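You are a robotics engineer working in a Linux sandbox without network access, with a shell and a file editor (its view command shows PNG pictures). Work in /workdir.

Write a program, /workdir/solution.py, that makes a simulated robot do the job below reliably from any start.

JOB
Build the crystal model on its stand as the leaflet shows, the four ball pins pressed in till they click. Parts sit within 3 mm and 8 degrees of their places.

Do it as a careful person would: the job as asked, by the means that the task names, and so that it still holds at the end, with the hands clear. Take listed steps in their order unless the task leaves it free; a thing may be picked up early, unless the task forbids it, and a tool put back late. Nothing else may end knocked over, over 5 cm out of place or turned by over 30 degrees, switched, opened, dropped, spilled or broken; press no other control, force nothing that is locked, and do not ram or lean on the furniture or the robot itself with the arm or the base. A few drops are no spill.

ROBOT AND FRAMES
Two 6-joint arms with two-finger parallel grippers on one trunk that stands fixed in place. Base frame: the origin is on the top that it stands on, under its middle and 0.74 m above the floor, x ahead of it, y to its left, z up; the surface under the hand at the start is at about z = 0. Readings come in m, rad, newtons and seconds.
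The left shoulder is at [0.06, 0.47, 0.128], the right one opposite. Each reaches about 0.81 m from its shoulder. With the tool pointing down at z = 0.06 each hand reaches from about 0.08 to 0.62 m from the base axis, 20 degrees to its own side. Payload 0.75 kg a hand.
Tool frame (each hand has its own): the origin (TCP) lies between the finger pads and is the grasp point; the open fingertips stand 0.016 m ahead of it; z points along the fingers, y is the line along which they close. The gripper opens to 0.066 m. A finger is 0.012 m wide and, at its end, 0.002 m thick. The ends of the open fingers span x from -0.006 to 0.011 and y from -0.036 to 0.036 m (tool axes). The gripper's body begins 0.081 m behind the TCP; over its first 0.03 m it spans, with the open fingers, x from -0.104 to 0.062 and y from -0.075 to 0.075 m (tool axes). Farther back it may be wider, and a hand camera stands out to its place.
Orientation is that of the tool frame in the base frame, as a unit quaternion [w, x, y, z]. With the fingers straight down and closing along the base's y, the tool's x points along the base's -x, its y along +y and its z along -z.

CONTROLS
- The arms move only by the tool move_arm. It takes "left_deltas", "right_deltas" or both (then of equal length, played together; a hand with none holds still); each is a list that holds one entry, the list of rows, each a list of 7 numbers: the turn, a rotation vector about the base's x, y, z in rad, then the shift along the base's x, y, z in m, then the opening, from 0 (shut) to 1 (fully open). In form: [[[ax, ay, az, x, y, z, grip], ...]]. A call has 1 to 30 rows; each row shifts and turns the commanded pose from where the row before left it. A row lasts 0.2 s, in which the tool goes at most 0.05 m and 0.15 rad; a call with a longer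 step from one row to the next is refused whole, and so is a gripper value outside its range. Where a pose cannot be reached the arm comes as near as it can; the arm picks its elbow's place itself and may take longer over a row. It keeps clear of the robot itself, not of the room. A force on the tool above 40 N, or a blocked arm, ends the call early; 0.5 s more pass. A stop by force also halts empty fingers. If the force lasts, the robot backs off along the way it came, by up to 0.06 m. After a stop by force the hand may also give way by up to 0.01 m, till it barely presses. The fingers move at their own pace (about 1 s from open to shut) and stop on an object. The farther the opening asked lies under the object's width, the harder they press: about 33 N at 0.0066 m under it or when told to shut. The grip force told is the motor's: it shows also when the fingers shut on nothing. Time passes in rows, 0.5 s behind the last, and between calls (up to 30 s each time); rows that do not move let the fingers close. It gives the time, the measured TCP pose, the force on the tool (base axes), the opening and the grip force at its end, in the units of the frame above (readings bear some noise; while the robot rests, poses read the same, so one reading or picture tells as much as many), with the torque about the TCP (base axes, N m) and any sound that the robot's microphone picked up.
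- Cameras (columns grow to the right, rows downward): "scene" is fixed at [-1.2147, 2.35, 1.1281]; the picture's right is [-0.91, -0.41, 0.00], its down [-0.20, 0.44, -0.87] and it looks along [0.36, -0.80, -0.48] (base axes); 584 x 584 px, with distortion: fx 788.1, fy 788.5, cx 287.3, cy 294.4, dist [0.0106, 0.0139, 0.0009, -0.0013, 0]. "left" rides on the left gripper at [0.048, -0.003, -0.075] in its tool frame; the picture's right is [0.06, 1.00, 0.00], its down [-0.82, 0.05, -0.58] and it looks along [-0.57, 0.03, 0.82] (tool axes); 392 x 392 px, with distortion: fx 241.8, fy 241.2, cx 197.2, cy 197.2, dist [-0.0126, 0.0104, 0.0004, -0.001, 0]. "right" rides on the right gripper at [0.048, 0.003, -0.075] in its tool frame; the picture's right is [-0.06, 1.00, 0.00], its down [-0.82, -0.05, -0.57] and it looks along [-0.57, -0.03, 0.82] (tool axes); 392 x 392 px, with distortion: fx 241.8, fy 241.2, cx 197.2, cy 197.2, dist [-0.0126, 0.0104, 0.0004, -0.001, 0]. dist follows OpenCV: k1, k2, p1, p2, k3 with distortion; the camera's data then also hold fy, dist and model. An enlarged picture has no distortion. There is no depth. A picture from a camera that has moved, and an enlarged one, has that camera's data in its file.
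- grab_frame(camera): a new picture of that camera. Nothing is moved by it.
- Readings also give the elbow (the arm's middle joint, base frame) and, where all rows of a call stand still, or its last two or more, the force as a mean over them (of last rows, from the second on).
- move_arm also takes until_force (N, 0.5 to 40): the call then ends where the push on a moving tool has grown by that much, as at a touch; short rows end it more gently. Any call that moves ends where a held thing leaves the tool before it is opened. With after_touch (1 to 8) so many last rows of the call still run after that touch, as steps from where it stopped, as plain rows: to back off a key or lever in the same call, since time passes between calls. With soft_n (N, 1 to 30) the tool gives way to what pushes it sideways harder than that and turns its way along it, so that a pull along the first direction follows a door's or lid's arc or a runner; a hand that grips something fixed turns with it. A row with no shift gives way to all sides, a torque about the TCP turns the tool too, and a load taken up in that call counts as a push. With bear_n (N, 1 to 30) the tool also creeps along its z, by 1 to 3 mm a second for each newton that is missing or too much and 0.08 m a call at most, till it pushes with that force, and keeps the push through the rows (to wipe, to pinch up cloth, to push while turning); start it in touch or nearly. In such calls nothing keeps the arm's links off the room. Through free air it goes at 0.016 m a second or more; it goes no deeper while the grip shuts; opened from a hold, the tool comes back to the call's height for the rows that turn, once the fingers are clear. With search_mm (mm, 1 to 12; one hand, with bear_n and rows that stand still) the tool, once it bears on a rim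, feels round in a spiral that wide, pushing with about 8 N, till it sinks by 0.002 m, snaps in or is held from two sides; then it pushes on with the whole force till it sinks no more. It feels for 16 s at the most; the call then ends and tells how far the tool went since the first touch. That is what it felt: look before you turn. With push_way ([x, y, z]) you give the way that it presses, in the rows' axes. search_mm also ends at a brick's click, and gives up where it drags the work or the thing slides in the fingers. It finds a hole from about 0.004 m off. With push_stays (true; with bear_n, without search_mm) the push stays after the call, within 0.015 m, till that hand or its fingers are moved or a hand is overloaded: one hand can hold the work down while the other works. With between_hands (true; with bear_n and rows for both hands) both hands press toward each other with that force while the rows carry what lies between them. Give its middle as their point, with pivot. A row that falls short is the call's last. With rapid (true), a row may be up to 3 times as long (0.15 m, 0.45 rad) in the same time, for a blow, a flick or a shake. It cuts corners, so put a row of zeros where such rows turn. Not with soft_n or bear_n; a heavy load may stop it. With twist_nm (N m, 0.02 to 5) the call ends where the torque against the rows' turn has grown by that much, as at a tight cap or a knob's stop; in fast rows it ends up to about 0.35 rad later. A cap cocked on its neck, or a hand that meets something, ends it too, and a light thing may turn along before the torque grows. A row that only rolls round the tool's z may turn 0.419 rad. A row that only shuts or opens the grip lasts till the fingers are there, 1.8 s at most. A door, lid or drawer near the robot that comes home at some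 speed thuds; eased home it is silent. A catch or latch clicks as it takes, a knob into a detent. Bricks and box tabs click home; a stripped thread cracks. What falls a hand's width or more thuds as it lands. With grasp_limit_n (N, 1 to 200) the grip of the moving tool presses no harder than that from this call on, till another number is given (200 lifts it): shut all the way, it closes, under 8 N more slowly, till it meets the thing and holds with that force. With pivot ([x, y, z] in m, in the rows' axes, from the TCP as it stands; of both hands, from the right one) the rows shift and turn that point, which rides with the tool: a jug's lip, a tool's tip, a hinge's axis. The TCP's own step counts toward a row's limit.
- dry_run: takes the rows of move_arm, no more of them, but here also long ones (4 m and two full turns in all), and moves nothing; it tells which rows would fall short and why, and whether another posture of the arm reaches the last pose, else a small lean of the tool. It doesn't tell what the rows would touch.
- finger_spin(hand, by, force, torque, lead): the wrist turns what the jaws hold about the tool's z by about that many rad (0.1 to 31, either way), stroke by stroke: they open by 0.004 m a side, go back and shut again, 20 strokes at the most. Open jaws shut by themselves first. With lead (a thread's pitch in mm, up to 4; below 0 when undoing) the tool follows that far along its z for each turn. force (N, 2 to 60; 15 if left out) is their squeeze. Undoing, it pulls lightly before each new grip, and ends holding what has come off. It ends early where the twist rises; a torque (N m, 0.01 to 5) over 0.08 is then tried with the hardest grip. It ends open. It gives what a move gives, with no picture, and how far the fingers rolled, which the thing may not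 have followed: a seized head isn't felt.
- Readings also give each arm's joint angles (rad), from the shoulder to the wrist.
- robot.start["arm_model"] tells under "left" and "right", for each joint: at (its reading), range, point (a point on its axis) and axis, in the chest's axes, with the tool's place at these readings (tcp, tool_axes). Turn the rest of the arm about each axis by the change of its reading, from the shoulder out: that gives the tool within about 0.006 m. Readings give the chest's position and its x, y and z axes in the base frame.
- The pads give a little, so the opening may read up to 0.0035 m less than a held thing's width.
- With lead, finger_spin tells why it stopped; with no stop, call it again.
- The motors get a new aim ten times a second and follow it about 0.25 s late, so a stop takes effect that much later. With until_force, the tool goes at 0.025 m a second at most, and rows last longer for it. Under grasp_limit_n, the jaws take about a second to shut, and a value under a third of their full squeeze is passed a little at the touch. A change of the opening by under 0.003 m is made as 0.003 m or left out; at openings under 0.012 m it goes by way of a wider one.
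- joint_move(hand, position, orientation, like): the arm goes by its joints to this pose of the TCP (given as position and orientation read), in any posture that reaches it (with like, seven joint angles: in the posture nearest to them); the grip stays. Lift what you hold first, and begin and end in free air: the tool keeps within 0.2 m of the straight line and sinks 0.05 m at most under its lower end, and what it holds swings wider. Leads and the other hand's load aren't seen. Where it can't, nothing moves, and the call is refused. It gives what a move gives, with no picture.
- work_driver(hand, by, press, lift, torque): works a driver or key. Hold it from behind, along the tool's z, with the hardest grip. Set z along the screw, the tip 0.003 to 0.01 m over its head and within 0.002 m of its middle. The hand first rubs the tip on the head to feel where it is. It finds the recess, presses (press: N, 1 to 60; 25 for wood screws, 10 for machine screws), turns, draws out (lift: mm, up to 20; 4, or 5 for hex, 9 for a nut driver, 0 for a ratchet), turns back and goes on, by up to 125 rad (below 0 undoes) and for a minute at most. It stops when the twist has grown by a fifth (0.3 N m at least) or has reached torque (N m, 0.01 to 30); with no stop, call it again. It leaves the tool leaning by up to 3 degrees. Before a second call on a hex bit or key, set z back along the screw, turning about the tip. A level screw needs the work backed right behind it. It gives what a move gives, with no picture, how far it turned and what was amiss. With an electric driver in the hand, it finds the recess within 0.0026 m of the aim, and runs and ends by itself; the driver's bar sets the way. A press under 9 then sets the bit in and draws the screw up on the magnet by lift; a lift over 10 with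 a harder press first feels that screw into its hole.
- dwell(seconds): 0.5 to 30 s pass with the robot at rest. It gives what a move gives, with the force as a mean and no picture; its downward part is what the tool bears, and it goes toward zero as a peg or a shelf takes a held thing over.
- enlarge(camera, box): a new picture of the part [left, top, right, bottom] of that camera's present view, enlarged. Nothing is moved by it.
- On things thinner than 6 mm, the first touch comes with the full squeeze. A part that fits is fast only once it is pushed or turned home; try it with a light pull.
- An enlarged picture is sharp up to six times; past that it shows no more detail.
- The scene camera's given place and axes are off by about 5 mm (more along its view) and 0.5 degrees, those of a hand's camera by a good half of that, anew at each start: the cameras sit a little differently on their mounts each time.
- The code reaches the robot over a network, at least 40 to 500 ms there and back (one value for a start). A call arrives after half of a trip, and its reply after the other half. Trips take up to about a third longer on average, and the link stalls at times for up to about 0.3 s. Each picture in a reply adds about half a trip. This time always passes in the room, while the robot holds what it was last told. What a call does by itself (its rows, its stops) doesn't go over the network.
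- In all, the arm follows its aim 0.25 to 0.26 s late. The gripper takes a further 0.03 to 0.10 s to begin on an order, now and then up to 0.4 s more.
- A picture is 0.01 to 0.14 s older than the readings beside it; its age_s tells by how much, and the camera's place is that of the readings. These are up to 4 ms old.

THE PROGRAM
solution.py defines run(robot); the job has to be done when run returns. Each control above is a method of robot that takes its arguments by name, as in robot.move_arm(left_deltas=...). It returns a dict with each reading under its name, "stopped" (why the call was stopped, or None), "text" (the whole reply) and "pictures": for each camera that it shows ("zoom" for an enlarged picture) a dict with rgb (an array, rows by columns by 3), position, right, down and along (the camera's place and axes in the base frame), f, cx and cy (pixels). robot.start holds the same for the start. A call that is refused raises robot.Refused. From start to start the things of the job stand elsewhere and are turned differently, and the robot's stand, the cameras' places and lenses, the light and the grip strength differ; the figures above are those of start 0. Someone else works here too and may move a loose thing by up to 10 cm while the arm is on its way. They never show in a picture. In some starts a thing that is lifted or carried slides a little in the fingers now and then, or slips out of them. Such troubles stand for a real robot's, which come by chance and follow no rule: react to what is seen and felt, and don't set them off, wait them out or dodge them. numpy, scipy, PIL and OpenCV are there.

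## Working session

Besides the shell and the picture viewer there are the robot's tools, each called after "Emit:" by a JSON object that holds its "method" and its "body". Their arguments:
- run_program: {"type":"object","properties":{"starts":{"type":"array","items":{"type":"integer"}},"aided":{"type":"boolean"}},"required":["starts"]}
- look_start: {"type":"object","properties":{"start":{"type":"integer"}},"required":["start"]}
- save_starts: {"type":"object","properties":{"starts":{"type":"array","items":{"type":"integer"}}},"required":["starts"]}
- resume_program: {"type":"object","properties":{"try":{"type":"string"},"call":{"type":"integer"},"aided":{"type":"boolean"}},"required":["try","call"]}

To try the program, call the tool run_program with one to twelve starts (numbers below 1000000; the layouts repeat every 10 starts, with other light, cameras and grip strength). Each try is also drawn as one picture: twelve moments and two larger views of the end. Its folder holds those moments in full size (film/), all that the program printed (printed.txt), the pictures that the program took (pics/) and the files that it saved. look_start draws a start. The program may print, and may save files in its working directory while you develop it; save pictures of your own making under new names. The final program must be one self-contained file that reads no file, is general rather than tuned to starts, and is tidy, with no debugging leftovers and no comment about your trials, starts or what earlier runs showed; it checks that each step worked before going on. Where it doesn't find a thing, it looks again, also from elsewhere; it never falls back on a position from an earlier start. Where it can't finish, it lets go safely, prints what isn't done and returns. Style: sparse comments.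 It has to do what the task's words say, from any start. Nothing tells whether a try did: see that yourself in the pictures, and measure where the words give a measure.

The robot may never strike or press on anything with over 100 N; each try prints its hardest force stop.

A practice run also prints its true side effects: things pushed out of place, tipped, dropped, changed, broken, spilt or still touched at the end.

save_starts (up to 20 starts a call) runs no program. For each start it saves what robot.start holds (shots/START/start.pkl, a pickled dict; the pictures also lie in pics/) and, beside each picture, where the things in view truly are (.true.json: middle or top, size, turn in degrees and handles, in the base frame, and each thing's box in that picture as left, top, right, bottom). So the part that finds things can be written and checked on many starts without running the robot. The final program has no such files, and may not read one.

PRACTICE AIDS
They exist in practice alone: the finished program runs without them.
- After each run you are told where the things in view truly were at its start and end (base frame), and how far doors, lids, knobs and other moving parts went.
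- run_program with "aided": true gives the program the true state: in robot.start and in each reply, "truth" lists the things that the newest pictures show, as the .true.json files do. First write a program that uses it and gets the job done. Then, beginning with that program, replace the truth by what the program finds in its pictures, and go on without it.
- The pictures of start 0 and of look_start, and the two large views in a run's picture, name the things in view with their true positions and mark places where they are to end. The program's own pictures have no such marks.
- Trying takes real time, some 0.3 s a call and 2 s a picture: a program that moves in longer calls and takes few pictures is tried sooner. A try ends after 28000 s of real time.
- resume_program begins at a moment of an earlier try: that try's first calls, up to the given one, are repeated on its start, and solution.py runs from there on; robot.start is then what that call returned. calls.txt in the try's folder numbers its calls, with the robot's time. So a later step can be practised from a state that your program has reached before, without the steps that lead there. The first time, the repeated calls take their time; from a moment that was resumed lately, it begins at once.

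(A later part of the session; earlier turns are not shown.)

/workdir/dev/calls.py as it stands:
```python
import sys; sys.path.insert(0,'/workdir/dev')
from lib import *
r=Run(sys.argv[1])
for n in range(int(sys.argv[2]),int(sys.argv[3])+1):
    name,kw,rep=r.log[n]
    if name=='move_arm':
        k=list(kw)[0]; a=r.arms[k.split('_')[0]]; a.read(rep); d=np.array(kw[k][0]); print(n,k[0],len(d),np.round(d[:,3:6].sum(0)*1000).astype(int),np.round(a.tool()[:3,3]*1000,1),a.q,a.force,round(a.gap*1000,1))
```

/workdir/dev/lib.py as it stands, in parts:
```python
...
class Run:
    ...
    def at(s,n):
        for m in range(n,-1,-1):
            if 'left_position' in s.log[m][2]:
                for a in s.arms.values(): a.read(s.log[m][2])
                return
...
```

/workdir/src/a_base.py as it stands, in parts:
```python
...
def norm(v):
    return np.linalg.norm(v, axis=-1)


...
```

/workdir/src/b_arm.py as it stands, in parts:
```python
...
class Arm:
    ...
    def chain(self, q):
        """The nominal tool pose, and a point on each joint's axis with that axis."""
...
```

```bash
cd /workdir && cat src/g_plan.py src/f_bench.py
```

```text
# ---------------------------------------------------------------- planning

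def tool_turns():
    leans = [np.sin(lean) * circle(n) - np.cos(lean) * UP
             for lean, n in ((1e-6, 1), (0.17, 8), (0.34, 12), (0.5, 16), (0.65, 20), (0.79, 24))]
    rolls = about(2, np.arange(24) * np.pi / 12) @ np.diag([-1.0, 1, -1])
    return (swing(-UP, np.concatenate(leans))[:, None] @ rolls).reshape(-1, 3, 3)


TURNS = tool_turns()
FLIP = np.diag([1.0, -1, -1, 1])
CRUISE, BACK_OFF, LIFT, HOVER = 0.172, 0.045, 0.04, 0.016
LEAST_ROOM, RELEASE_PLAY = 0.002, 0.009
PRESS_GAP, PRESSED = 0.008, np.array([PAD_X, 0, 0.0305])  # the opening, and the ball's place under the fingertips

Goal = namedtuple("Goal", "T rise fall")  # a part's resting pose, the height it comes from, how far it may slide down
Grasp = namedtuple("Grasp", "cost tool gap hold")
Plan = namedtuple("Plan", "cost arm grasp goal T fall")


def strain(q):
    return np.sum(np.exp((Q_LOW - q).clip(None, 0) / 0.08) + np.exp((q - Q_HIGH).clip(None, 0) / 0.08), -1)


def lean_cost(T):
    return (angle(T[..., :3, 2], -UP) / 0.8) ** 2


def crowding(room):
    return np.where(room < LEAST_ROOM, np.inf, (np.clip(0.007 - room, 0, None) / 0.0025) ** 2)


def backed(T, distance):
    return shifted(T, -distance * T[..., :3, 2])


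def near_foot(arm, T):
    return norm(T[..., :2, 3] - arm.shoulder[:2]) < 0.17


def lifted(arm, T):
    """Straight up, or slanting away from the arm's own foot."""
    return shifted(T, LIFT * (UP + 0.45 * near_foot(arm, T)[..., None] * unit((T[..., :3, 3] - arm.shoulder) * [1, 1, 0])))


def foot_cost(arm, q, gap):
    """Grows as the fingers, where the robot believes them to be, near the zone it keeps free around its foot."""
    X = placed(arm.chain(q - SAG * arm.gravity(q))[0], jaws(gap))
    distance = np.hypot(norm(X[..., :2] - arm.shoulder[:2]) - 0.06, X[..., 2] - 0.05) - X[..., 3]
    return ((0.066 - distance.min(-1)).clip(0) / 0.005) ** 2


def grip_choices(part):
    """Tool orientations with their gripped points, and what speaks against each."""
    kind, axis, R = part.kind, part.T[:3, 2], TURNS
    if kind is FRAME:
        points, R = np.repeat(apply(part.T, SOCKETS), len(R), 0), np.tile(R, (4, 1, 1))
        square = unit(points - part.place) * np.sign(np.sum((points - part.place) * R[:, :, 1], 1) + 1e-9)[:, None]
    else:
        points = part.place - np.outer(np.sign(R[:, :, 2] @ axis), axis) * (kind.foot - 0.015) * isinstance(kind, Sleeve)
        square = unit(R[:, :, 1] - np.outer(R[:, :, 1] @ axis, axis))
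    near = angle(R[:, :, 1], square) < 0.15
    R = np.where(near[:, None, None], swing(R[:, :, 1], square) @ R, R)
    cost = 10 * (R[:, :, 1] @ axis) ** 2
    if isinstance(kind, Bead):
        cost += 2 * (np.arccos(np.abs(R @ unit(LENS) @ axis)) - 0.7).clip(0, 0.6)
    keep = near | (kind.layer in RADIUS)
    return R[keep], points[keep], cost[keep]


def grasps(bench, arm, part):
    R, points, base_cost = grip_choices(part)
    kind, solids, own = part.kind, bench.solids(part), part_solids(part.kind, part.T)
    best, tools, gaps = np.full(len(R), np.inf), pose(points, R), np.zeros(len(R))
    for depth, shallow in ((0.007, 0), (0.009, 0.7), (0.0115, 3), (0.0135, 8)):
        T = pose(points - R @ [PAD_X, 0, depth], R)
        q, usable = arm.joints_for(np.array([T, backed(T, 0.02), backed(T, BACK_OFF), lifted(arm, T)]))
        for play, narrow in ((0.018, 0), (0.009, 1)):
            gap = kind.width + play
            cost = base_cost + shallow + narrow + lean_cost(T) + strain(q).max(0) + foot_cost(arm, q[0], gap)
            i = np.flatnonzero(usable.all(0) & (cost < np.minimum(best, 40)))
            room = clearance(hand_spheres(arm, q[:, i], gap), solids, 0.008).min(0)
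            fouls = clearance(placed(T[i], jaws(kind.width + 0.003)), own, 0.002) < 0
            cost = cost[i] + crowding(room - fouls)
            i, cost = i[cost < best[i]], cost[cost < best[i]]
            best[i], tools[i], gaps[i] = cost, T[i], gap
    holds = inv(tools) @ part.T
    if kind.flips:
        holds[holds[:, 2, 2] > 0] @= FLIP
    return [Grasp(*values) for values in zip(best, tools, gaps, holds) if np.isfinite(values[0])]


def best_plan(bench, arm, kind, grasp_list, goals):
    """The cheapest way to bring a part, in one of these grasps, to one of these goals; None if there is none."""
    if not grasp_list:
        return None
    n = 4 if kind is FRAME else 24
    rests = np.array([goal.T for goal in goals])[:, None] @ flat(0, 0, np.arange(n) * 2 * np.pi / n)
    holds = inv(np.array([grasp.hold for grasp in grasp_list]))
    g, s, y = np.nonzero(np.einsum("syi,gi->gsy", rests[..., 2, :3], holds[:, :3, 2]) < -0.58)
    tools = rests[s, y] @ holds[g]
    rises, falls = np.array([goal[1:] for goal in goals])[s].T
    costs = np.array([grasp.cost for grasp in grasp_list])[g] + lean_cost(tools)
    if kind in (PIN, TUBE, SPINDLE):
        costs += np.where(rises > LIFT, 40, 3) * (holds[g, 2, 0] + 0.03).clip(0, 0.3)  # seen end on by the camera
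    order, solids, best = np.argsort(costs), bench.solids(), None

    def column(i, heights):
        return arm.joints_for(shifted(tools[i], heights[..., None] * UP))

    def room_at(q):
        return clearance(hand_spheres(arm, q, kind.width + RELEASE_PLAY), solids, 0.012) - 0.003

    for i in np.array_split(order, len(order) // 1500 + 1):
        if not len(i) or best and costs[i[0]] > best.cost - 0.3:
            break
        q, usable = column(i, np.array([falls[i], rises[i]]))
        i, q = i[usable.all(0)], q[:, usable.all(0)]
        rough = costs[i] + strain(q).max(0) + crowding(room_at(q[0]))
        i = i[np.argsort(rough)[:min(80, np.isfinite(rough).sum())]]
        if not len(i):
            continue
        heights = np.linspace(rises[i], 0, 14)
        q, usable = column(i, heights)
        total = costs[i] + np.maximum.accumulate(strain(q) + crowding(room_at(q) * usable)) + (heights / 0.06) ** 2
        total[heights > falls[i] + 1e-6] = np.inf
        level, j = np.unravel_index(total.argmin(), total.shape)
        if total[level, j] < (best.cost if best else np.inf):
            k = i[j]
            best = Plan(total[level, j], arm, grasp_list[g[k]], goals[s[k]], rests[s[k], y[k]], heights[level, j])
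    return best


def resting_goals(bench, kind, giver, taker, hold=None):
    """Ways to leave a part on the table so that the taker can grip it well: standing, lying, or as it is held."""
    attitudes = [] if kind is PIN else [(pose(kind.foot * UP), (0.4, -0.4) if kind is FRAME else (0,))]
    if kind is not FRAME:
        lying = pose(max(kind.ball, kind.stem) * UP, about(1, -1.41 if kind is PIN else -np.pi / 2))
        attitudes.append((lying, (-0.8, -0.35, 0.35, 0.8)))
    if hold is not None:
        hanging = FLIP @ pose(R=hold[:3, :3])
        spheres = placed(hanging, kind.spheres())
        attitudes.append((shifted(hanging, (spheres[:, 3] - spheres[:, 2]).max() * UP), (np.pi,)))
    x, y = (values.ravel() for values in np.meshgrid(np.arange(0.04, 0.47, 0.015), np.arange(-0.36, 0.37, 0.015)))
    away, solids = np.arctan2(y - taker.shoulder[1], x - taker.shoulder[0]), bench.solids()
    for attitude, turns in attitudes:
        rests = np.concatenate([flat(x, y, away + turn) @ attitude for turn in turns])
        room = clearance(placed(shifted(rests, UP), kind.spheres()), [(shifted(T, UP), *rest) for T, *rest in solids], 0.05)
        cost = np.where(room < 0.012, np.inf, ((0.05 - room) / 0.03) ** 2)
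        cost += (np.clip(0.22 - norm(rests[:, :2, 3] - bench.stand[:2, 3]), 0, None) / 0.08) ** 2
        for arm in (giver, taker):
            cost += ((norm(rests[:, :2, 3] - arm.shoulder[:2]) - 0.38) / 0.13) ** 2
        for _ in range(8):
            T = rests[cost.argmin()]
            if np.isfinite(cost.min()):
                yield Goal(T, LIFT, 0.0)
            cost[(norm(rests[:, :3, 3] - T[:3, 3]) < 0.05) & (norm(rests[:, :3, 1] - T[:3, 1]) < 0.3)] = np.inf


def pressing_pose(bench, arms, pin):
    """An arm and a tool pose that set both fingertips on top of a pin's ball."""
    R, options = TURNS[TURNS[:, 2, 2] < -0.9], []
    T = pose(pin.place - R @ PRESSED, R)
    for rank, arm in enumerate(arms):
        q, usable = arm.joints_for(np.array([T, shifted(T, 0.03 * UP)]))
        room = clearance(hand_spheres(arm, q[0], PRESS_GAP), bench.solids(pin)) * usable.all(0)
        cost = rank + 8 * lean_cost(T) + 2 * strain(q).max(0) + crowding(room - 0.005) + 0.1 * norm(q[0] - arm.q)
        options.append((cost.min(), rank, arm, T[cost.argmin()]))
    if not np.isfinite(min(options)[0]):
        raise Halt("the pin cannot be reached from above")
    return min(options)[2:]


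def viewpoint(bench, arm, X, distances, penalty, pitches=(0.2, 0.38)):
    """Joint readings from which the hand's camera has X in plain view; penalty rates the directions from X."""
    rays = [about(0, side) @ about(1, -pitch) @ UP for pitch in pitches for side in (-0.33, 0, 0.33)
            if pitch < 0.25 or not side and not arm.held]
    spots = np.array([LENS + distance * ray for distance in distances for ray in rays])
    R = np.repeat(TURNS[::2], len(spots), 0)
    T = pose(X - (R @ np.tile(spots, (len(TURNS[::2]), 1))[..., None])[..., 0], R)
    q, usable = arm.joints_for(T)
    usable &= T[:, 2, 3] > CRUISE + 0.012
    q, eyes, solids = q[usable], apply(T[usable], LENS), bench.solids()
    cost = penalty(unit(eyes - X)) + 5 * norm(eyes - X) + 2 * strain(q) + norm((q - arm.q) * [1, 1, 1, 0.5, 0.5, 0.3])
    for i in np.array_split(np.argsort(cost), len(cost) // 40 + 1):
        spheres = hand_spheres(arm, q[i], arm.gap, True)
        sight = X + unit(eyes[i] - X)[:, None] * np.linspace(0.085, 0.25, 20)[:, None]
        plain = clearance(np.insert(sight, 3, 0.012, -1), bench.fixtures) > 0
        good = plain & (clearance(spheres, solids) > 0.02) & ((spheres[..., 2] - spheres[..., 3]).min(1) > CRUISE - 0.005)
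        if good.any():
            return q[i[good.argmax()]]
    raise Halt("there is no viewpoint")


def route(bench, arm, goal):
    """Joint readings that lead to the goal well clear of everything: up, across and down."""
    solids, gap, rng = bench.solids(), max(arm.gap, arm.grip * FULL_GAP), np.random.default_rng(0)

    def raised(q, level):
        spheres, T = hand_spheres(arm, q, gap, True), arm.tool_at(q)
        rise = level - (spheres[:, 2] - spheres[:, 3]).min()
        if rise < 0.004:
            return q
        inward = unit((arm.shoulder - T[:3, 3]) * [1, 1, 0])
        options = arm.joints_for(shifted(T, rise * (UP + np.outer([0, 0.3, 0.6, 1, 1.5], inward))))[0]
        return options[np.argmax(options[:, 2] > Q_LOW[2])].clip(Q_LOW, Q_HIGH)

    def spare_room(path):
        spheres = hand_spheres(arm, between([arm.q, *path], 30), gap, True)
        room = clearance(spheres, solids)
        run = np.r_[0, np.cumsum(norm(np.diff(spheres[..., :3], axis=0)).max(1))]
        needed = np.minimum(np.minimum(room[0] + 0.08 * run, room[-1] + 0.08 * (run[-1] - run)) - 0.004, 0.018)
        return (room - needed).min(), room.min() - min(room[0] - 0.002, room[-1] - 0.002, 0.005)

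    def candidates():
        if np.abs(goal - arm.q).max() < 0.25:
            yield [goal]
        for level in (CRUISE, CRUISE + 0.025, CRUISE + 0.06):
            yield [raised(arm.q, level), raised(goal, level), goal]
        for _ in range(150):
            ends = [raised(q, rng.uniform(0.08, 0.24)) for q in (arm.q, goal)]
            knots = np.array([ends[0], raised(np.mean(ends, 0), rng.uniform(0.18, 0.26)), ends[1]])
            yield [*(knots + rng.normal(size=(3, 6)) * rng.uniform(0, 0.2, (3, 1))).clip(Q_LOW, Q_HIGH), goal]

    rated = []
    for path in candidates():
        spare, least = spare_room(path)
        if spare > 0:
            return path
        rated += [(spare, path)] * bool(least > 0)
    if not rated:
        raise Halt("there is no clear way")
    return max(rated, key=lambda entry: entry[0])[1]


# ---------------------------------------------------------------- the bench

def lattice(xs, ys, zs, radius):
    return [[x, y, z, radius] for x in xs for y in ys for z in zs]


def finger_spheres():
    for z in (0.0155, 0.011, 0.005, -0.002, -0.011, -0.022, -0.036, -0.052, -0.07):
        radius = 0.001 + 0.13 * (0.016 - z)
        wide = 0.0053 + 0.262 * (0.016 - z) - 0.8 * radius
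        yield from lattice(PAD_X + np.array([-wide, 0, wide]), [radius], [z], radius)


PAD_X = 0.003
LENS = np.array([0.048, 0, -0.075])
FINGER = np.array(list(finger_spheres()))
PALM = np.array(lattice((-0.017, 0.002, 0.021), np.linspace(-0.064, 0.064, 9), [-0.093], 0.014)
                + lattice([0], (-0.015, 0.015), (-0.13, -0.17), 0.036)
                + lattice((-0.047, -0.07, -0.093), (-0.01, 0.01), (-0.112, -0.138), 0.018)
                + [[0.052, 0, -0.083, 0.016]])
PEGS = np.array([[x, y, 0] for x in (-0.095, -0.03, 0.035) for y in (0.093, 0.031, -0.031, -0.093)][:-1])


def placed(T, spheres):
    centres = apply(T, spheres[:, :3])
    return np.concatenate([centres, np.broadcast_to(spheres[:, 3:], centres.shape[:-1] + (1,))], -1)


def jaws(gap):
    finger = FINGER + [0, gap / 2, 0, 0]
    return np.r_[finger, finger * [1, -1, 1, 1]]


def hand_spheres(arm, q, gap, loaded=False):
    """Spheres that cover the hand and the forearm at these joint readings."""
    load = [placed(arm.hold, arm.held.spheres())] if loaded and arm.held else []
    T, joints, _ = arm.chain(q + arm.bend(q))
    shares = np.linspace(0, 0.6, 5)[:, None]
    forearm = apply(arm.base(), joints[..., 3:4, :] * (1 - shares) + joints[..., 2:3, :] * shares)
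    forearm = np.concatenate([forearm, np.full(forearm.shape[:-1] + (1,), 0.04)], -1)
    hand = placed(arm.base() @ T, np.concatenate([jaws(gap), PALM, *load]))
    return np.concatenate([hand, forearm], -2)


def solid(T, centre, half=(0, 0, 0), radius=0.0):
    """A box with rounded edges; it also serves as a ball or a rod."""
    return T @ pose(centre), np.array(half, float), radius


def part_solids(kind, T):
    if kind is FRAME:
        bars = [solid(T, c, np.abs(np.cross(UP, c)) + [0, 0, 0.001], 0.003) for c in SOCKETS]
        return bars + [solid(T, c, (0.004, 0.004, 0), 0.004) for c in CORNERS]
    top = (kind.foot - kind.stem) * kind.flips
    bottom, square = kind.stem - kind.foot, 0.3 * kind.stem
    stem = solid(T, (top + bottom) / 2 * UP, square + (top - bottom) / 2 * UP, kind.stem - square)
    return [solid(T, (0, 0, 0), radius=kind.ball)] * (kind.ball > 0) + [stem] * (kind.stem > 0)


def clearance(spheres, solids, enough=0.03):
    """The room that each set of spheres has from the table and the solids."""
    every = spheres.reshape(-1, 4)
    room = np.minimum(every[:, 2] - every[:, 3] + 0.0015, enough)
    low, high = (np.ascontiguousarray((every[:, :3] + s * (every[:, 3:] + enough)).T) for s in (-1, 1))
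    for T, half, radius in solids:
        centre, extent = T[:3, 3], np.abs(T[:3, :3]) @ half + radius
        near = np.flatnonzero((low[2] < centre[2] + extent[2]) & (low[1] < centre[1] + extent[1])
                              & (high[1] > centre[1] - extent[1]) & (low[0] < centre[0] + extent[0])
                              & (high[0] > centre[0] - extent[0]))
        beyond = np.abs((every[near, :3] - centre) @ T[:3, :3]) - half
        distance = norm(beyond.clip(0)) + beyond.max(1).clip(None, 0) - radius - every[near, 3]
        room[near] = np.minimum(room[near], distance)
    return room.reshape(spheres.shape[:-1]).min(-1)


class Part:
    def __init__(self, kind, T, setbacks=0):
        self.kind, self.T, self.setbacks, self.doubted_by = kind, T, setbacks, None

    @property
    def place(self):
        return self.T[:3, 3]


class Bench:
    """What is known of the things on the table. Fitted parts are kept in the stand's frame."""

    def __init__(self):
        self.stand, self.loose, self.fitted = None, [], []
        self.furniture = {"mast": [solid(np.eye(4), (-0.005, 0, 0.2), (0, 0, 0.2), 0.055)]}

    @property
    def fixtures(self):
        return sum(self.furniture.values(), [])

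    def set_arm(self, side, T):
        plate = [solid(T @ flat(0, 0, k * np.pi / 4), (0, 0, 0), (0.1025, 0.0425, 0.018)) for k in range(4)]
        self.furniture["arm", side] = plate + [solid(T, (0, 0, 0.07), (0, 0, 0.05), 0.07)]

    def set_tray(self, side, T):
        """The beads' tray on the left has pegs; the other has a rack and two rests."""
        if side == "left":
            fittings = [solid(T, peg, (0, 0, 0.021), 0.0028) for peg in PEGS]
        else:
            fittings = [solid(T, (x, -0.035, 0), (0.005, 0.07, 0.0165)) for x in (0.017, 0.073)]
            fittings.append(solid(T, (-0.1, -0.027, 0), (0.015, 0.089, 0.0255)))
        self.furniture["tray", side] = fittings + [solid(T, (0, 0, 0), (0.135, 0.125, TRAY_TOP - 0.0015))]

    def set_leaflet(self, T):
        self.furniture["leaflet"] = [solid(T @ pose(R=about(1, 0.3)), (0.04, 0, 0.15), (0.042, 0.212, 0.16)),
                                     solid(T, (0.1, 0, 0), (0.08, 0.212, 0.06))]

    def on_stand(self):
        return [Part(part.kind, self.stand @ part.T) for part in self.fitted]

    def solids(self, without=None):
        solids = self.fixtures + [solid(self.stand, (0, 0, 0), (0.075, 0.075, DECK - 0.001))]
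        solids += [solid(self.stand, rod, (0, 0, ROD_TOP - 0.003), 0.003) for rod in RODS]
        for part in self.loose + self.on_stand():
            if part is not without:
                solids += part_solids(part.kind, part.T)
        return solids

    def blockers(self, but_at=None, arm=None):
        """Spheres for whatever may hide an edge, leaving out the part at one place."""
        parts = self.loose + self.on_stand() + ([Part(arm.held, arm.tool() @ arm.hold)] if arm and arm.held else [])
        spheres = [placed(part.T, part.kind.spheres()) for part in parts
                   if but_at is None or norm(part.place - but_at) > 0.012]
        return np.concatenate([NOTHING, *spheres]) + [0, 0, 0, 0.0015]

    def missing(self, kind):
        return kind.count - sum(part.kind is kind for part in self.loose + self.fitted)

    def could_lie_at(self, X):
        taken = any(norm(part.place - X) < 0.018 and part.kind is not FRAME for part in self.loose + self.on_stand())
        highest = ROD_TOP if norm(X[:2] - self.stand[:2, 3]) < 0.08 else 0.1
        return (not taken and -0.1 < X[0] < 0.68 and abs(X[1]) < 0.72 and X[2] < highest
                and clearance(np.array([[*X, 0]]), self.fixtures) > 0.004)

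    def threaded(self, part):
        """Whether a loose part is on a rod or in a socket, where it cannot simply be picked up."""
        x = apply(inv(self.stand), part.place)
        holds = SOCKETS if part.kind is PIN else CENTRE if part.kind is FRAME else RODS
        return norm(x[:2] - holds[:, :2]).min() < 0.006 and (part.kind is not PIN or x[2] > 0.08)

    def move_stand(self, T):
        self.stand = flat(*planar(T))
        for fitted in self.on_stand():
            self.loose = [part for part in self.loose if norm(part.place - fitted.place) > 0.012]

    def review_balls(self, views, least=2):
        """Brings the loose beads and pins up to date with these pictures."""
        for colour, level in BALL_LEVELS.items():
            known = [part for part in self.loose if part.kind.layer == colour]
            for part in known:
                dots = part.place + 0.009 * circle(8)
                shares = [np.mean(sample(view.layer(colour), view.project(dots)) > level) for view in views
                          if view.sees(view.project(dots)).all()]
                if len(shares) > 1 and max(shares) < 0.4:
                    self.loose.remove(part)
            for centre, sightings in locate_balls(views, colour):
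                same = [part for part in known if part in self.loose and norm(part.place - centre) < 0.018]
                if same and sightings >= least:
                    same[0].T = pose(centre, same[0].T[:3, :3])
                elif sightings >= least and self.could_lie_at(centre):
                    self.loose.append(self.ball_part(views, colour, centre))

    def ball_part(self, views, colour, centre):
        if colour == "red":
            axis, score = shaft_of(views, centre, self.blockers(centre))
            note('red ball', centre, score)  #D
            if score > 0.125:
                return Part(PIN, pointing(centre, axis))
        return Part(RED if colour == "red" else GREEN, pose(centre))

    def look_for(self, kind, views, low, high):
        """Adds the spindles, tubes or frame that these pictures show, as far as any are missing."""
        if kind is FRAME:
            guesses = list(frame_guesses(views, low, high))
        else:
            guesses = [sleeve_at(views, kind, X, self.blockers()) for X in sleeve_guesses(views, kind, low, high)
                       if self.could_lie_at(X + 0.02 * UP)]
        guesses += [self.stand @ pose(seat) for step, places, z in STEPS if step is kind for seat in places + z * UP]
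        fits = [Fit(kind.outline, T, facing(views, T[:3, 3]), [0.1] * 3 + [0.004] * 3, 0.004, self.blockers())
                for T in guesses]
        for fit in fits:
            fit.support = credit(fit, facing(views, fit.T[:3, 3]), kind)
        for fit in sorted(fits, key=lambda fit: -fit.support):
            if fit.support > 0.55 and self.missing(kind) > 0 and self.could_lie_at(fit.T[:3, 3]):
                self.loose.append(Part(kind, fit.T))
```

```bash
cd /workdir && cat dev/nt.sh dev/build.sh dev/rec.py dev/lib.py; dev/nt.sh 015_start61 300 345 "red ball"; python3 dev/calls.py 015_start61 312 324
```

```text
#!/bin/bash
# nt.sh RUN lo hi [exclude-regex]
awk -v a=$2 -v b=$3 '$1>=a && $1<=b' /workdir/runs/*$1/notes.txt | grep -v -E "${4:-XXXX}" | cut -c1-${W:-150}
#!/bin/bash
# build.sh [dev files...]
cd /workdir; cat src/*.py > solution.py
if [ $# -gt 0 ]; then cat dev/rec.py >> solution.py; for f in "$@"; do cat dev/$f >> solution.py; done; fi
python3 -m py_compile solution.py && wc -l solution.py
python3 dev/names.py


import pickle, time, traceback
np.set_printoptions(precision=2, suppress=True, linewidth=250)
NOTES, KEPT, REC = [], [], [None]
def note(*a, keep=None):
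    r = REC[0]
    NOTES.append(f"{r.n if r else 0} " + ' '.join(f'{x:.3g}' if isinstance(x, (float, np.floating)) else ' '.join(str(x).split()) for x in a))
    if keep: KEPT.append((r.n if r else 0, keep[0], keep[1] and keep[1].name, keep[2], [(v.n, v.T) for v in keep[3]]))
_init = View.__init__
def _view_init(s, *a):
    _init(s, *a); s.n = REC[0].n if REC[0] else 0
View.__init__ = _view_init
class Rec:
    def __init__(s, robot):
        s.r = robot; s.start = robot.start; s.Refused = robot.Refused; s.log = [('start', {}, s.pack(robot.start))]; s.n = 0; REC[0] = s
    def pack(s, r):
        r = dict(r); r['pictures'] = {k: dict(p, rgb=None) for k, p in r.get('pictures', {}).items()}
        return r
    def __getattr__(s, name):
        def f(**kw):
            r = getattr(s.r, name)(**kw); s.n += 1
            s.log.append((name, kw, s.pack(r)))
            extra = [l for l in r['text'].split('\n') if not l.startswith(('left_', 'right_', 'clock', 'chest')) and 'allow a turn' not in l and 'mean' not in l]
            if name not in ('enlarge', 'dry_run') and (extra or r['stopped']): note('   CALL', extra)
            return r
        return f
def run(robot):
    robot = Rec(robot); t = time.time(); b = Builder(robot)
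    try: main(b)
    except Exception: note(traceback.format_exc()); print(traceback.format_exc()[-300:])
    print('fitted', len(b.bench.fitted), 'cpu', round(time.process_time()), 'wall', round(time.time() - t), 'halts', sum('HALT' in n or 'MISSING' in n for n in NOTES))
    open('notes.txt', 'w').write('\n'.join(NOTES) + '\n')
    state = dict(arms={a.side: (a.cal, a.origin, a.cast) for a in b.arms}, stand=b.bench.stand, fixtures=b.bench.fixtures,
                 loose=[(p.kind.name, p.T) for p in b.bench.loose], fitted=[(p.kind.name, p.T) for p in b.bench.fitted])
    pickle.dump((robot.log, KEPT, state), open('log.pkl', 'wb'))
def main(b):
    try: b.build()
    except Halt as h: print('STOPPED', h); note('STOPPED', h)
    b.withdraw()
import glob,pickle,sys,time
for f in sorted(glob.glob('/workdir/src/*.py')): exec(compile(open(f).read(),f,'exec'))
np.set_printoptions(precision=2,suppress=True,linewidth=200)
def unpack(p): return dict(p,rgb=cv2.imdecode(p['rgb'],1))
class Fake: pass
def load(run):
    log=pickle.load(open(f'/workdir/runs/{run}/log.pkl','rb')); r=Fake(); r.start=log[0][2]
    arms={s:Arm(r,s) for s in('left','right')}; views=[]
    for n,(name,kw,rep) in enumerate(log):
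        if name=='move_arm':
            for a in arms.values(): a.read(rep)
        if name=='enlarge' and kw['camera']!='scene':
            v=View(arms[kw['camera']],unpack(rep['pictures']['zoom'])); v.truth=rep.get('truth'); v.n=n; views.append(v)
    for a in arms.values():
        V=[v for v in views if v.arm is a][:13]
        if V: a.cast=colour_cast(V)
    return arms,views,log
def tile(ims,cols,out='/workdir/v/a.png',scale=1):
    h=max(i.shape[0] for i in ims);w=max(i.shape[1] for i in ims); o=np.zeros((h*-(-len(ims)//cols),w*cols,3),np.uint8)
    for k,i in enumerate(ims): o[k//cols*h:k//cols*h+i.shape[0],k%cols*w:k%cols*w+i.shape[1]]=i if i.ndim==3 else i[...,None]
    if scale!=1: o=cv2.resize(o,None,fx=scale,fy=scale,interpolation=cv2.INTER_AREA if scale<1 else cv2.INTER_CUBIC)
    cv2.imwrite(out,o[...,::-1])
def dots(im,uv,col=(255,255,0),k=1):
    for u in np.reshape(uv,(-1,2)):
        x,y=np.round((u+.5)*k-.5).astype(int)
        if 0<=x<im.shape[1] and 0<=y<im.shape[0]: im[y,x]=col
    return im
def label(im,t):
    cv2.putText(im,str(t),(2,12),0,.42,(255,255,0),1); return im
def grey(a,lo,hi): return np.clip((np.nan_to_num(a,nan=lo)-lo)/(hi-lo)*255,0,255).astype(np.uint8)
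def note(*a,keep=None):
    if VERB[0]: print(*a)
VERB=[False]
KIND={k.name:k for k in KINDS}
class Run:
    def __init__(s,run):
        s.dir=glob.glob(f'/workdir/runs/*{run}')[-1]
        s.log,s.kept,s.state=pickle.load(open(s.dir+'/log.pkl','rb'))
        r=Fake(); r.start=s.log[0][2]
        if 'arm_model' not in r.start or not r.start['pictures']: r.start=s.state['start']
        s.arms={k:Arm(r,k) for k in('left','right')}
        for k,a in s.arms.items(): a.cal,a.origin,a.cast=s.state['arms'][k]
        s.cache={}
    def at(s,n):
        for m in range(n,-1,-1):
            if 'left_position' in s.log[m][2]:
                for a in s.arms.values(): a.read(s.log[m][2])
                return
    def view(s,n):
        if n not in s.cache:
            name,kw,rep=s.log[n]; s.at(n)
            f=sorted(glob.glob(s.dir+'/pics/*_zoom.png'),key=lambda p:int(p.split('/')[-1].split('_')[0]))
            idx=[i for i,l in enumerate(s.log) if l[0]=='enlarge']
            rgb=cv2.imread(f[len(f)-len(idx)+idx.index(n)])[...,::-1].copy()
            v=View(s.arms[kw['camera']],dict(rep['pictures']['zoom'],rgb=rgb)); v.n=n; v.tool=v.arm.tool(); v.truth=rep.get('truth'); s.cache[n]=v
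        return s.cache[n]
    def items(s,tag=None,kind=None,lo=0,hi=1e9):
        for n,t,k,T,vs in s.kept:
            if (tag is None or t in tag) and (kind is None or (k and kind in k)) and lo<=n<=hi:
                yield n,t,KIND.get(k),T,[s.view(m) for m,_ in vs]
    def pics(s,lo,hi): return [s.view(n) for n in range(lo,min(hi+1,len(s.log))) if s.log[n][0]=='enlarge']
def overlay(v,outline,T,text='',k=1,col=(255,255,0),im=None):
    if im is None: im=v.rgb.copy() if k==1 else cv2.resize(v.rgb,None,fx=k,fy=k,interpolation=cv2.INTER_CUBIC)
    for layer,X,uv,nrm in traced(v,outline,T,None):
        for u in uv: cv2.circle(im,tuple(np.round(((u+.5)*k-.5)*8).astype(int)),5,col,-1,cv2.LINE_AA,3)
    return label(im,text)
def show(r,tag=None,kind=None,lo=0,hi=1e9,cols=4,k=1,scale=1,most=12):
    ims=[overlay(vs[-1],kd.outline if kd else stand_outline,T,f'{n} {t}',k) for n,t,kd,T,vs in r.items(tag,kind,lo,hi)]
    tile(ims[:most],cols,scale=scale)
304 pin top 1 [0.32 0.95 5.29]
308 push 4 [ 1.1 3.3 13.1] [ 0.49 -0.68 -1.47]
309 CALL ['heard: snap']
309 push 8 [ 4.7 7.8 19.4] [-0.3 -1.91 -3.98]
312 seated 0.981 54 [ 0. 0. 0. 0.67 0.39 -0.01]
312 ==== ball pin 3
316 inspect ball pin [ 156.8 -280.74 14.97] [ 0.47 -0.88 0.11] 1
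316 shaft [ 0.47 -0.87 0.14] 0.362
316 plan right 2.31 1.35 lean 37.3 [-0.7 -0. -0.71] [3. 0. 7.] 0.048 [ 0.24 -0.05 0.09] 0
319 last look 1 [0. 0. 0. 1.35 0.26 0.17]
320 CALL ["right hand out of reach, approached as far as the arm can: row 4 (row 4: the arm would meet the robot's body; short by 0.006 m and 0.0 rad)
320 HALT the right arm's move ended early: out of reach
320 ==== ball pin 3
324 inspect ball pin [ 286.06 -414.28 24.59] [ 0.1 -0.99 0.14] 0.957
324 shaft [ 0.11 -0.98 0.14] 0.454
324 plan right 5.45 4.1 lean 29.2 [-0.8 0. -0.6] [3. 0. 9.] 0.039 [0.28 0.01 0.09] 0
327 last look 1 [ 0. 0. 0. 0.89 -0.42 -0.07]
330 gripped 28.1 [-2.35 0.58 -0.59 -0.87 -0.3 0.18] [-0.4 -1.8 7. ]
331 ==== ball pin 3
332 held axis 0.964 0.543
332 hold True [-10.04 13.71 13.51 0.3 -0. 0.81]
334 stand 0.926 94 {'brass': 30, 'wood': 42, 'light': 15} [-1.66 -1.56 2. 0.44 0.27 -0.09]
335 held axis 0.962 0.44
335 hold True [ 1.09 -4.01 -1.39 -0.18 0.24 -0.03]
337 hold False [0. 0. 0. 0. 0. 0.]
338 held axis 0.519 0.281
338 hold False [ 0. 0. 0. -0.53 0.03 0.19]
339 hover stand 0.385 65 {'brass': 9, 'wood': 14, 'light': 2} [-0.33 -0.04 -3.89 -0.35 0.13 0.13]
341 stand 0.917 109 {'brass': 47, 'wood': 24, 'light': 29} [-0.67 0.12 -0.75 -0.7 -0.09 -0.29]
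341 HALT the stand was not where it had been
341 ==== ball pin 3
342 held axis 0.852 0.518
342 hold True [ 0.32 -5.97 -0.29 0.71 -0.08 -0.79]
344 stand 0.954 109 {'brass': 47, 'wood': 25, 'light': 32} [-0.35 0.82 0.09 0.24 0.01 -0.37]
345 held axis 0.964 0.505
345 hold True [ 0.33 -0.54 -0.44 0.06 -0.07 0.2 ]
313 r 12 [ -70 -112   58] [ 226.2 -195.9  217.4] [ 1.08 -0.04  1.66 -0.15  1.68 -1.01] [ 6.6 10.2  3.8] 65.5
315 r 14 [-149    0   -3] [  72.4 -193.1  217.8] [ 1.45 -0.16  1.8   0.03  1.72  0.41] [ 1.8 10.5  4. ] 65.5
317 r 2 [0 0 0] [  71.4 -193.9  217.7] [ 1.45 -0.16  1.8   0.03  1.72  0.41] [ 2.1 10.4  3.1] 47.6
318 r 25 [  85 -103 -172] [ 170.1 -311.8   52.8] [ 0.28 -0.24  2.66  0.76  1.09  0.83] [1.9 0.5 5.7] 47.6
320 r 8 [ -7  19 -25] [ 166.4 -300.3   36.6] [ 0.35 -0.18  2.68  0.83  1.    0.8 ] [ 2.2 -1.2  5.1] 47.6
321 r 16 [ 123 -102  146] [ 280.4 -396.8  178.9] [ 0.31 -0.36  2.1  -0.02  1.46  0.84] [-8.2 -1.8 -3.6] 65.5
323 r 21 [  47 -104   36] [ 329.3 -506.   216.4] [-0.23 -0.27  1.91  0.15  1.53  2.37] [-8.1  2.1 -6.6] 65.5
```

```bash
cd /workdir && python3 - <<'E'
import sys; sys.path.insert(0,'dev')
from lib import *
for run in ('015_start61','015_start64','015_start66'):
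    r=Run(run)
    k=0
    for n,(name,kw,rep) in enumerate(r.log):
        if name=='move_arm' and 'out of reach' in rep['text']:
            side='left' if 'left_deltas' in kw else 'right'
            a=r.arms[side]; r.at(n)
            l=[l for l in rep['text'].split('\n') if 'out of reach' in l][0]
            T,pts,ax=a.chain(a.q)
            print(run,n,side,len(kw[side+'_deltas'][0]),a.q,'r=%.3f z=%.3f'%(norm(T[:2,3]-a.shoulder[:2]),T[2,3]),'wrist r=%.3f z=%.3f'%(norm(pts[3][:2]-a.shoulder[:2]),pts[3][2]),l[55:300])
            k+=1
            if k>5: break
E
```

```text
015_start61 320 right 8 [ 0.35 -0.18  2.68  0.83  1.    0.8 ] r=0.201 z=0.039 wrist r=0.185 z=0.194 an: row 4 (row 4: the arm would meet the robot's body; short by 0.006 m and 0.0 rad)
015_start61 433 right 8 [ 0.35 -0.19  2.69  0.84  0.99  0.8 ] r=0.201 z=0.039 wrist r=0.182 z=0.193 an: row 4 (row 4: the arm would meet the robot's body; short by 0.006 m and 0.0 rad)
015_start61 441 right 8 [ 0.35 -0.19  2.69  0.84  0.99  0.79] r=0.201 z=0.039 wrist r=0.182 z=0.194 an: row 4 (row 4: the arm would meet the robot's body; short by 0.004 m and 0.0 rad)
015_start61 455 right 8 [ 0.35 -0.18  2.68  0.83  0.99  0.8 ] r=0.201 z=0.039 wrist r=0.184 z=0.194 an: row 4 (row 4: the arm would meet the robot's body; short by 0.005 m and 0.0 rad)
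015_start61 469 right 8 [ 0.36 -0.19  2.68  0.83  0.99  0.8 ] r=0.202 z=0.039 wrist r=0.183 z=0.195 an: row 4 (row 4: the arm would meet the robot's body; short by 0.004 m and 0.0 rad)
015_start61 483 right 8 [ 0.35 -0.19  2.68  0.83  0.99  0.8 ] r=0.202 z=0.040 wrist r=0.184 z=0.195 an: row 4 (row 4: the arm would meet the robot's body; short by 0.007 m and 0.0 rad)
015_start64 415 right 8 [-0.74 -0.2   2.75  0.86  1.11  0.72] r=0.181 z=0.046 wrist r=0.166 z=0.184 an: row 3 (row 3: the arm would meet the robot's body; short by 0.011 m and 0.0 rad)
015_start64 421 right 14 [-0.79 -0.22  2.74  0.84  1.16  0.72] r=0.178 z=0.054 wrist r=0.167 z=0.190 an: row 12 (row 12: the arm would meet the robot's body; short by 0.004 m and 0.0 rad)
015_start64 427 right 15 [-0.79 -0.21  2.74  0.84  1.16  0.71] r=0.178 z=0.054 wrist r=0.168 z=0.189 an: row 13 (row 13: the arm would meet the robot's body; short by 0.003 m and 0.0 rad)
015_start64 435 right 8 [-0.78 -0.21  2.74  0.84  1.15  0.71] r=0.179 z=0.052 wrist r=0.168 z=0.188 an: row 1 (row 1: the arm would meet the robot's body; short by 0.004 m and 0.0 rad)
015_start64 441 right 14 [-0.79 -0.22  2.74  0.84  1.16  0.72] r=0.179 z=0.053 wrist r=0.168 z=0.190 an: row 12 (row 12: the arm would meet the robot's body; short by 0.004 m and 0.0 rad)
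015_start64 447 right 14 [-0.79 -0.22  2.74  0.84  1.16  0.72] r=0.178 z=0.054 wrist r=0.168 z=0.191 an: row 12 (row 12: the arm would meet the robot's body; short by 0.004 m and 0.0 rad)
015_start66 309 right 9 [ 0.85 -0.65  2.72 -0.11  0.9   2.24] r=0.167 z=0.065 wrist r=0.130 z=0.260 an: row 2 (row 2: the arm would meet the robot's body; short by 0.005 m and 0.0 rad)
015_start66 695 right 2 [-0.84  0.11  2.5   0.47  1.21  0.49] r=0.160 z=0.016 wrist r=0.243 z=0.161 an: row 1 (row 1: the arm would meet the robot's body; short by 0.003 m and 0.0 rad)
015_start66 703 right 8 [ 0.5  -0.46  2.69  0.21  0.88  1.97] r=0.170 z=0.043 wrist r=0.158 z=0.240 an: row 4 (row 4: the arm would meet the robot's body; short by 0.005 m and 0.0 rad)
015_start66 721 right 7 [-0.84  0.1   2.5   0.47  1.22  0.49] r=0.161 z=0.017 wrist r=0.244 z=0.162 an: row 3 (row 3: the arm would meet the robot's body; short by 0.003 m and 0.0 rad)
```

```bash
cd /workdir && cat dev/x_dry.py; W=170 dev/nt.sh 015_start66 190 760 "red ball|held axis|hold |stand 0|inspect|last look|push|bore|shaft|CALL|stock" | head -120
```

```text
def main(b):
    import re
    out = []
    for arm in b.arms: arm.follow([posture(arm, *PARKED)])
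    def limit(arm, bearing, z, lean, cam, grip, side=0):
        B = about(2, arm.sign * np.radians(bearing))
        R = B @ about(1, np.radians(lean)) @ about(0, np.radians(side)) @ about(2, np.radians(cam)) @ np.diag([1.0, -1, -1])
        rs = np.r_[0.25, 0.17, np.arange(0.15, 0.0955, -0.002)]
        T = pose(arm.shoulder * [1, 1, 0] + np.outer(rs, B[:, 0]) + z * UP, R)
        T[0, 2, 3] = 0.2
        rows = deltas(np.r_[[arm.chain(arm.command)[0]], T])
        try: t = b.robot.r.dry_run(**{arm.side + '_deltas': [[[*map(float, row), grip] for row in rows]]})['text']
        except Exception as e: t = 'refused ' + str(e)
        m = re.search(r'\(row (\d+): ([^;]*); short by ([\d.]+)', t)
        out.append((arm.side, bearing, z, lean, cam, side, grip, round(arm.gap, 3), rs[int(m[1]) - 1] if m else 0, m[2] if m else t, float(m[3]) if m else 0))
    for arm in b.arms:
        for bearing in (-10, 10, 22, 33, 45, 56, 67, 78, 90, 100): limit(arm, bearing, 0.02, 30, 180, 1.0)
    arm = b.arms[0]
    for real in (0.066, 0.04, 0.0):
        arm.set_gap(real)
        for grip in (1.0, 0.0):
            for lean in (10, 20, 30, 45, 60, 75):
                for cam in (180, 135, 90, 20): limit(arm, 45, 0.02, lean, cam, grip)
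    arm.set_gap(0.066)
    for z in (-0.01, 0.005, 0.03, 0.04, 0.06, 0.08, 0.1, 0.12):
        for lean in (30, 60): limit(arm, 45, z, lean, 180, 1.0)
    for side in (20, 40):
        for lean in (20, 40):
            for cam in (180, 160, 200): limit(arm, 45, 0.02, lean, cam, 1.0, side)
    pickle.dump(out, open('dry.pkl', 'wb'))
191 entered [[ -0.09 -0.61 -12.27]] [ 0.8 -5.8 6. ]
192 down 0.033 [-3.13 -5.16 -6.09 -0.32 -0.1 34.54] [ 0.8 -5.4 6.7]
195 seated 0.906 64 [ 0. -0. 0. -0.22 -0.19 0.37]
195 ==== green bead 2
199 plan left 1.62 0.44 lean 27.4 [ 0.46 0. -0.89] [ 3. -0. 7.] 0.052 [ 0.32 -0.1 0.04] 0.044
206 gripped 31.9 [ 1.4 -0.24 -0.11 -0.21 -0.34 -0.55] [-6.9 2.7 2. ]
207 ==== green bead 2
218 entered [[-0.28 -0.42 -1.94]] [ 5. -6.4 1.4]
219 HALT the green bead did not go on
219 ==== green bead 2
228 entered [[ -0.02 0.58 -10.05]] [ 13.5 -23.9 4.9]
229 down 0.044 [ 0.7 0.1 -6.12 -0.32 0.06 45.91] [ 3.3 -4.5 5.5]
232 seated 1 64 [ 0. -0. 0. -0.47 0.78 -0.19]
232 ==== green bead 1
240 plan left 6.31 5.54 lean 28.6 [ 0.8 0.33 -0.51] [3. 0. 9.] 0.043 [0.1 0.05 0.02] 0
247 gripped 31.6 [ 5.66 3.56 -4.99 -0.07 0.55 -1.22] [-19.7 5.5 0.5]
254 put down [0.08 0.09 0.02] [-5.45 5. 8.66 -0.03 -0.23 1.55] [1.5 1.5 9.4]
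256 ==== green bead 1
264 plan left 3.1 0.972 lean 45.2 [ 0.56 -0. -0.83] [ 3. -0. 7.] 0.052 [ 0.24 -0.16 0.04] 0.066
270 gripped 32.1 [ 0.5 0.44 3.85 0.55 -0.67 0.16] [-5. 8.7 2. ]
271 ==== green bead 1
284 entered [[-0.2 0.58 -2.69]] [ 2.3 -13.5 2.1]
285 HALT the green bead did not go on
285 ==== green bead 1
295 entered [[ -0. -0.24 -14.82]] [ 4.8 -31.1 4.8]
296 down 0.066 [ 4.45 -1.88 -1.95 -0.44 -0.23 66.31] [ 3.1 -21.3 3.3]
299 seated 1 64 [ 0. -0. 0. -0.53 0.01 -0.38]
299 ==== ball pin 4
305 plan right 5.81 4.44 lean 9.74 [-0.85 -0.46 -0.24] [ 3. -0. 9.] 0.039 [ 0.04 -0.1 0.01] 0
309 HALT the right arm's move ended early: out of reach
309 ==== ball pin 4
315 plan right 0.181 0.0298 lean 7.76 [-0.13 -0. -0.99] [3. 0. 7.] 0.048 [ 0.22 -0.05 0.09] 0
322 gripped 27.4 [ 0.3 1.37 -0.42 0.6 0.7 0.08] [-6.7 -3.7 0.2]
323 ==== ball pin 4
337 entered [[ 0.02 -0.04 -10.88]] [ 3.6 4.1 14.5]
338 down 0 [ 7.13 -1.11 -1.66 -0.92 1.64 2.47] [ 2.6 3.5 13.4]
343 pin top 0.969 [-0.52 1.32 2.92]
352 seated 0.961 51 [ 0. -0. 0. -0.97 1.01 0.6 ]
352 ==== ball pin 3
356 plan right 10.6 10 lean 19.5 [-0.66 -0.61 -0.43] [ 3. 0. 11.5] 0.039 [ 0.04 -0.1 0.01] 0
362 gripped 27.8 [ 2.53 -1.07 -2.95 -0.3 -1.06 -0.84] [1.1 2.9 8.2]
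369 put down [ 0.04 -0.1 0.01] [ 5.43 2.22 2.96 -0.37 0.32 1.13] [0.3 1.4 8.6]
371 ==== ball pin 3
375 plan right 2.97 1.61 lean 28.6 [-0.78 -0.17 -0.6 ] [3. 0. 7.] 0.048 [ 0.21 -0.12 0.09] 0
381 gripped 27 [ 0.19 4.22 -4.26 -0.48 0.73 -0.22] [ 1.5 -8. 1.7]
382 ==== ball pin 3
391 put down [ 0.04 -0.1 0.01] [ 3.7 -5.82 2.12 -0.16 0.28 0.15] [-2.7 2.2 6. ]
393 ==== ball pin 3
397 plan right 3.49 2.11 lean 28.6 [-0.78 -0.21 -0.59] [3. 0. 7.] 0.048 [ 0.21 -0.12 0.09] 0
403 gripped 26.8 [ 4.56 1.05 -3.41 0.18 -0.17 -0.35] [ 0. -7.1 3.4]
404 ==== ball pin 3
413 put down [ 0.04 -0.1 0.01] [-4.32 3.78 5.45 -0.4 -0.37 -0.06] [-1.2 0.6 5.7]
415 ==== ball pin 3
419 plan right 3.4 2.03 lean 28.6 [-0.78 -0.21 -0.59] [ 3. -0. 7.] 0.048 [ 0.21 -0.12 0.09] 0
425 gripped 26.8 [ 1.54 6.98 -5.33 0.34 0.27 0.21] [ 2.1 -6.3 2.8]
426 ==== ball pin 3
435 put down [ 0.07 -0.15 0.05] [ 1.43 -0.64 5.57 -0.74 0.09 0.36] [-0.8 4.1 7.8]
437 ==== ball pin 3
441 HALT a part has gone from its place
441 ==== ball pin 3
447 ==== ball pin 3
451 plan right 4.39 2.13 lean 9.74 [-0.91 -0.3 -0.27] [ 3. -0. 9.] 0.048 [ 0.04 -0.1 0.01] 0
460 gripped 27.1 [-3.2 -2.55 -4.41 -0.58 -0.57 0.09] [-4.2 11.7 -0.2]
466 put down [ 0.04 -0.1 0.01] [-3.4 -0.46 -7.2 0.2 -0.29 -0.5 ] [-0.2 1.8 6.6]
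468 ==== ball pin 3
472 plan right 3.46 2.05 lean 28.4 [-0.81 -0. -0.59] [3. 0. 9.] 0.048 [ 0.22 -0.05 0.09] 0
478 gripped 27.8 [ 0.76 0.57 5.15 0.07 1.29 -0.16] [ 2.3 -6. 1.2]
479 ==== ball pin 3
488 put down [ 0.04 -0.1 0.01] [ 0.55 1.14 -3.43 0.38 0.94 -0.45] [-2.1 2.8 6. ]
490 ==== ball pin 3
494 plan right 3.16 1.76 lean 28.6 [-0.78 -0.22 -0.59] [ 3. -0. 7.] 0.048 [ 0.21 -0.12 0.09] 0
501 gripped 27 [2.73 9.3 2.72 0.57 0.51 0.73] [ 4.1 -10.5 1.6]
502 ==== ball pin 3
511 put down [ 0.04 -0.1 0.01] [ 7.13 -0.94 1.16 -0.05 0.4 0.72] [-2.7 2.2 7.2]
513 ==== ball pin 3
517 plan right 3.46 2.09 lean 28.6 [-0.78 -0.21 -0.6 ] [3. 0. 7.] 0.048 [ 0.21 -0.12 0.09] 0
523 gripped 26.7 [ 6.87 4.73 -2.27 0.25 1. -0.3 ] [ 4.4 -9.7 1.3]
524 ==== ball pin 3
533 put down [ 0.04 -0.1 0.01] [ 1.76 5.23 0.14 -0.17 0.88 0.15] [-3.6 2.8 5.6]
535 ==== ball pin 3
539 plan right 3.37 2 lean 28.6 [-0.77 -0.22 -0.59] [3. 0. 7.] 0.048 [ 0.21 -0.12 0.09] 0
545 gripped 26.7 [1.21 3.26 4.07 0.53 0.35 0.41] [ 1.2 -4.9 3.6]
546 ==== ball pin 3
555 put down [ 0.04 -0.1 0.01] [ 2.47 4.1 3.48 -1.08 1.58 0.76] [-1.4 3.2 6.5]
557 ==== ball pin 3
561 plan right 3.55 2.19 lean 28.6 [-0.77 -0.21 -0.6 ] [ 3. -0. 9.] 0.048 [ 0.21 -0.12 0.09] 0
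567 gripped 27 [ 4.64 1.53 -5.07 0.35 1.61 -0.09] [ 1.2 -7. 3.8]
568 ==== ball pin 3
577 put down [ 0.04 -0.1 0.01] [ 4.52 -3.12 3.95 -0. 0.74 0.79] [-1.8 1.7 7.7]
579 ==== ball pin 3
583 plan right 3.6 2.21 lean 28.3 [-0.81 -0. -0.59] [ 3. -0. 9.] 0.048 [ 0.22 -0.05 0.09] 0
589 gripped 27.8 [ 3.06 3.88 2.97 -0.33 1.39 1.67] [-0.5 -7.2 5.1]
590 ==== ball pin 3
599 put down [ 0.04 -0.1 0.01] [ 4.78 -4.09 1.66 0.75 1.23 0.28] [-2.3 3.1 6.2]
601 ==== ball pin 3
605 plan right 3.26 1.88 lean 28.6 [-0.78 -0.21 -0.59] [3. 0. 7.] 0.048 [ 0.21 -0.12 0.09] 0
611 gripped 27 [ 2.8 0.68 -5.49 0.45 0.82 1.05] [ 2.3 -7.9 2.4]
612 ==== ball pin 3
621 put down [ 0.04 -0.1 0.01] [ 3.4 4.79 3.75 -0.28 0.61 0.65] [-2.3 2.4 6.5]
623 ==== ball pin 3
627 plan right 3.54 2.17 lean 28.6 [-0.78 -0.21 -0.6 ] [ 3. -0. 9.] 0.048 [ 0.21 -0.12 0.09] 0
633 gripped 27.1 [ 2.84 2.44 -0.51 -0.08 0.22 0.45] [ 4.5 -8.7 0.5]
634 ==== ball pin 3
643 put down [ 0.04 -0.1 0.01] [ 5.41 0.37 1.84 -0.82 0.84 -0.08] [-2.4 1.1 8.1]
645 ==== ball pin 3
649 plan right 3.27 1.89 lean 28.6 [-0.78 -0.21 -0.59] [3. 0. 7.] 0.048 [ 0.21 -0.12 0.09] 0
655 gripped 26.8 [ 2.45 3.76 -0.35 0.15 -0.61 -0.97] [-1.4 -2.5 6.4]
656 ==== ball pin 3
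665 put down [ 0.07 -0.15 0.05] [1.13 1.68 4.05 0.2 0.35 0.21] [-1.1 4. 6.1]
667 ==== ball pin 3
671 HALT a part has gone from its place
671 ==== ball pin 3
677 ==== ball pin 3
681 plan left 3.99 3.47 lean 45.3 [-0.51 -0.2 -0.84] [3. 0. 9.] 0.048 [ 0.22 -0.05 0.09] 0
683 HALT there is no clear way
683 ==== ball pin 3
688 plan right 2.74 1.75 lean 45 [-0.71 0. -0.71] [ 3. -0. 7.] 0.048 [ 0.21 -0.12 0.09] 0
695 HALT the right arm's move ended early: out of reach
695 ==== ball pin 3
699 plan right 4.8 2.55 lean 9.74 [-0.92 -0.26 -0.28] [3. 0. 9.] 0.039 [ 0.04 -0.1 0.01] 0
```

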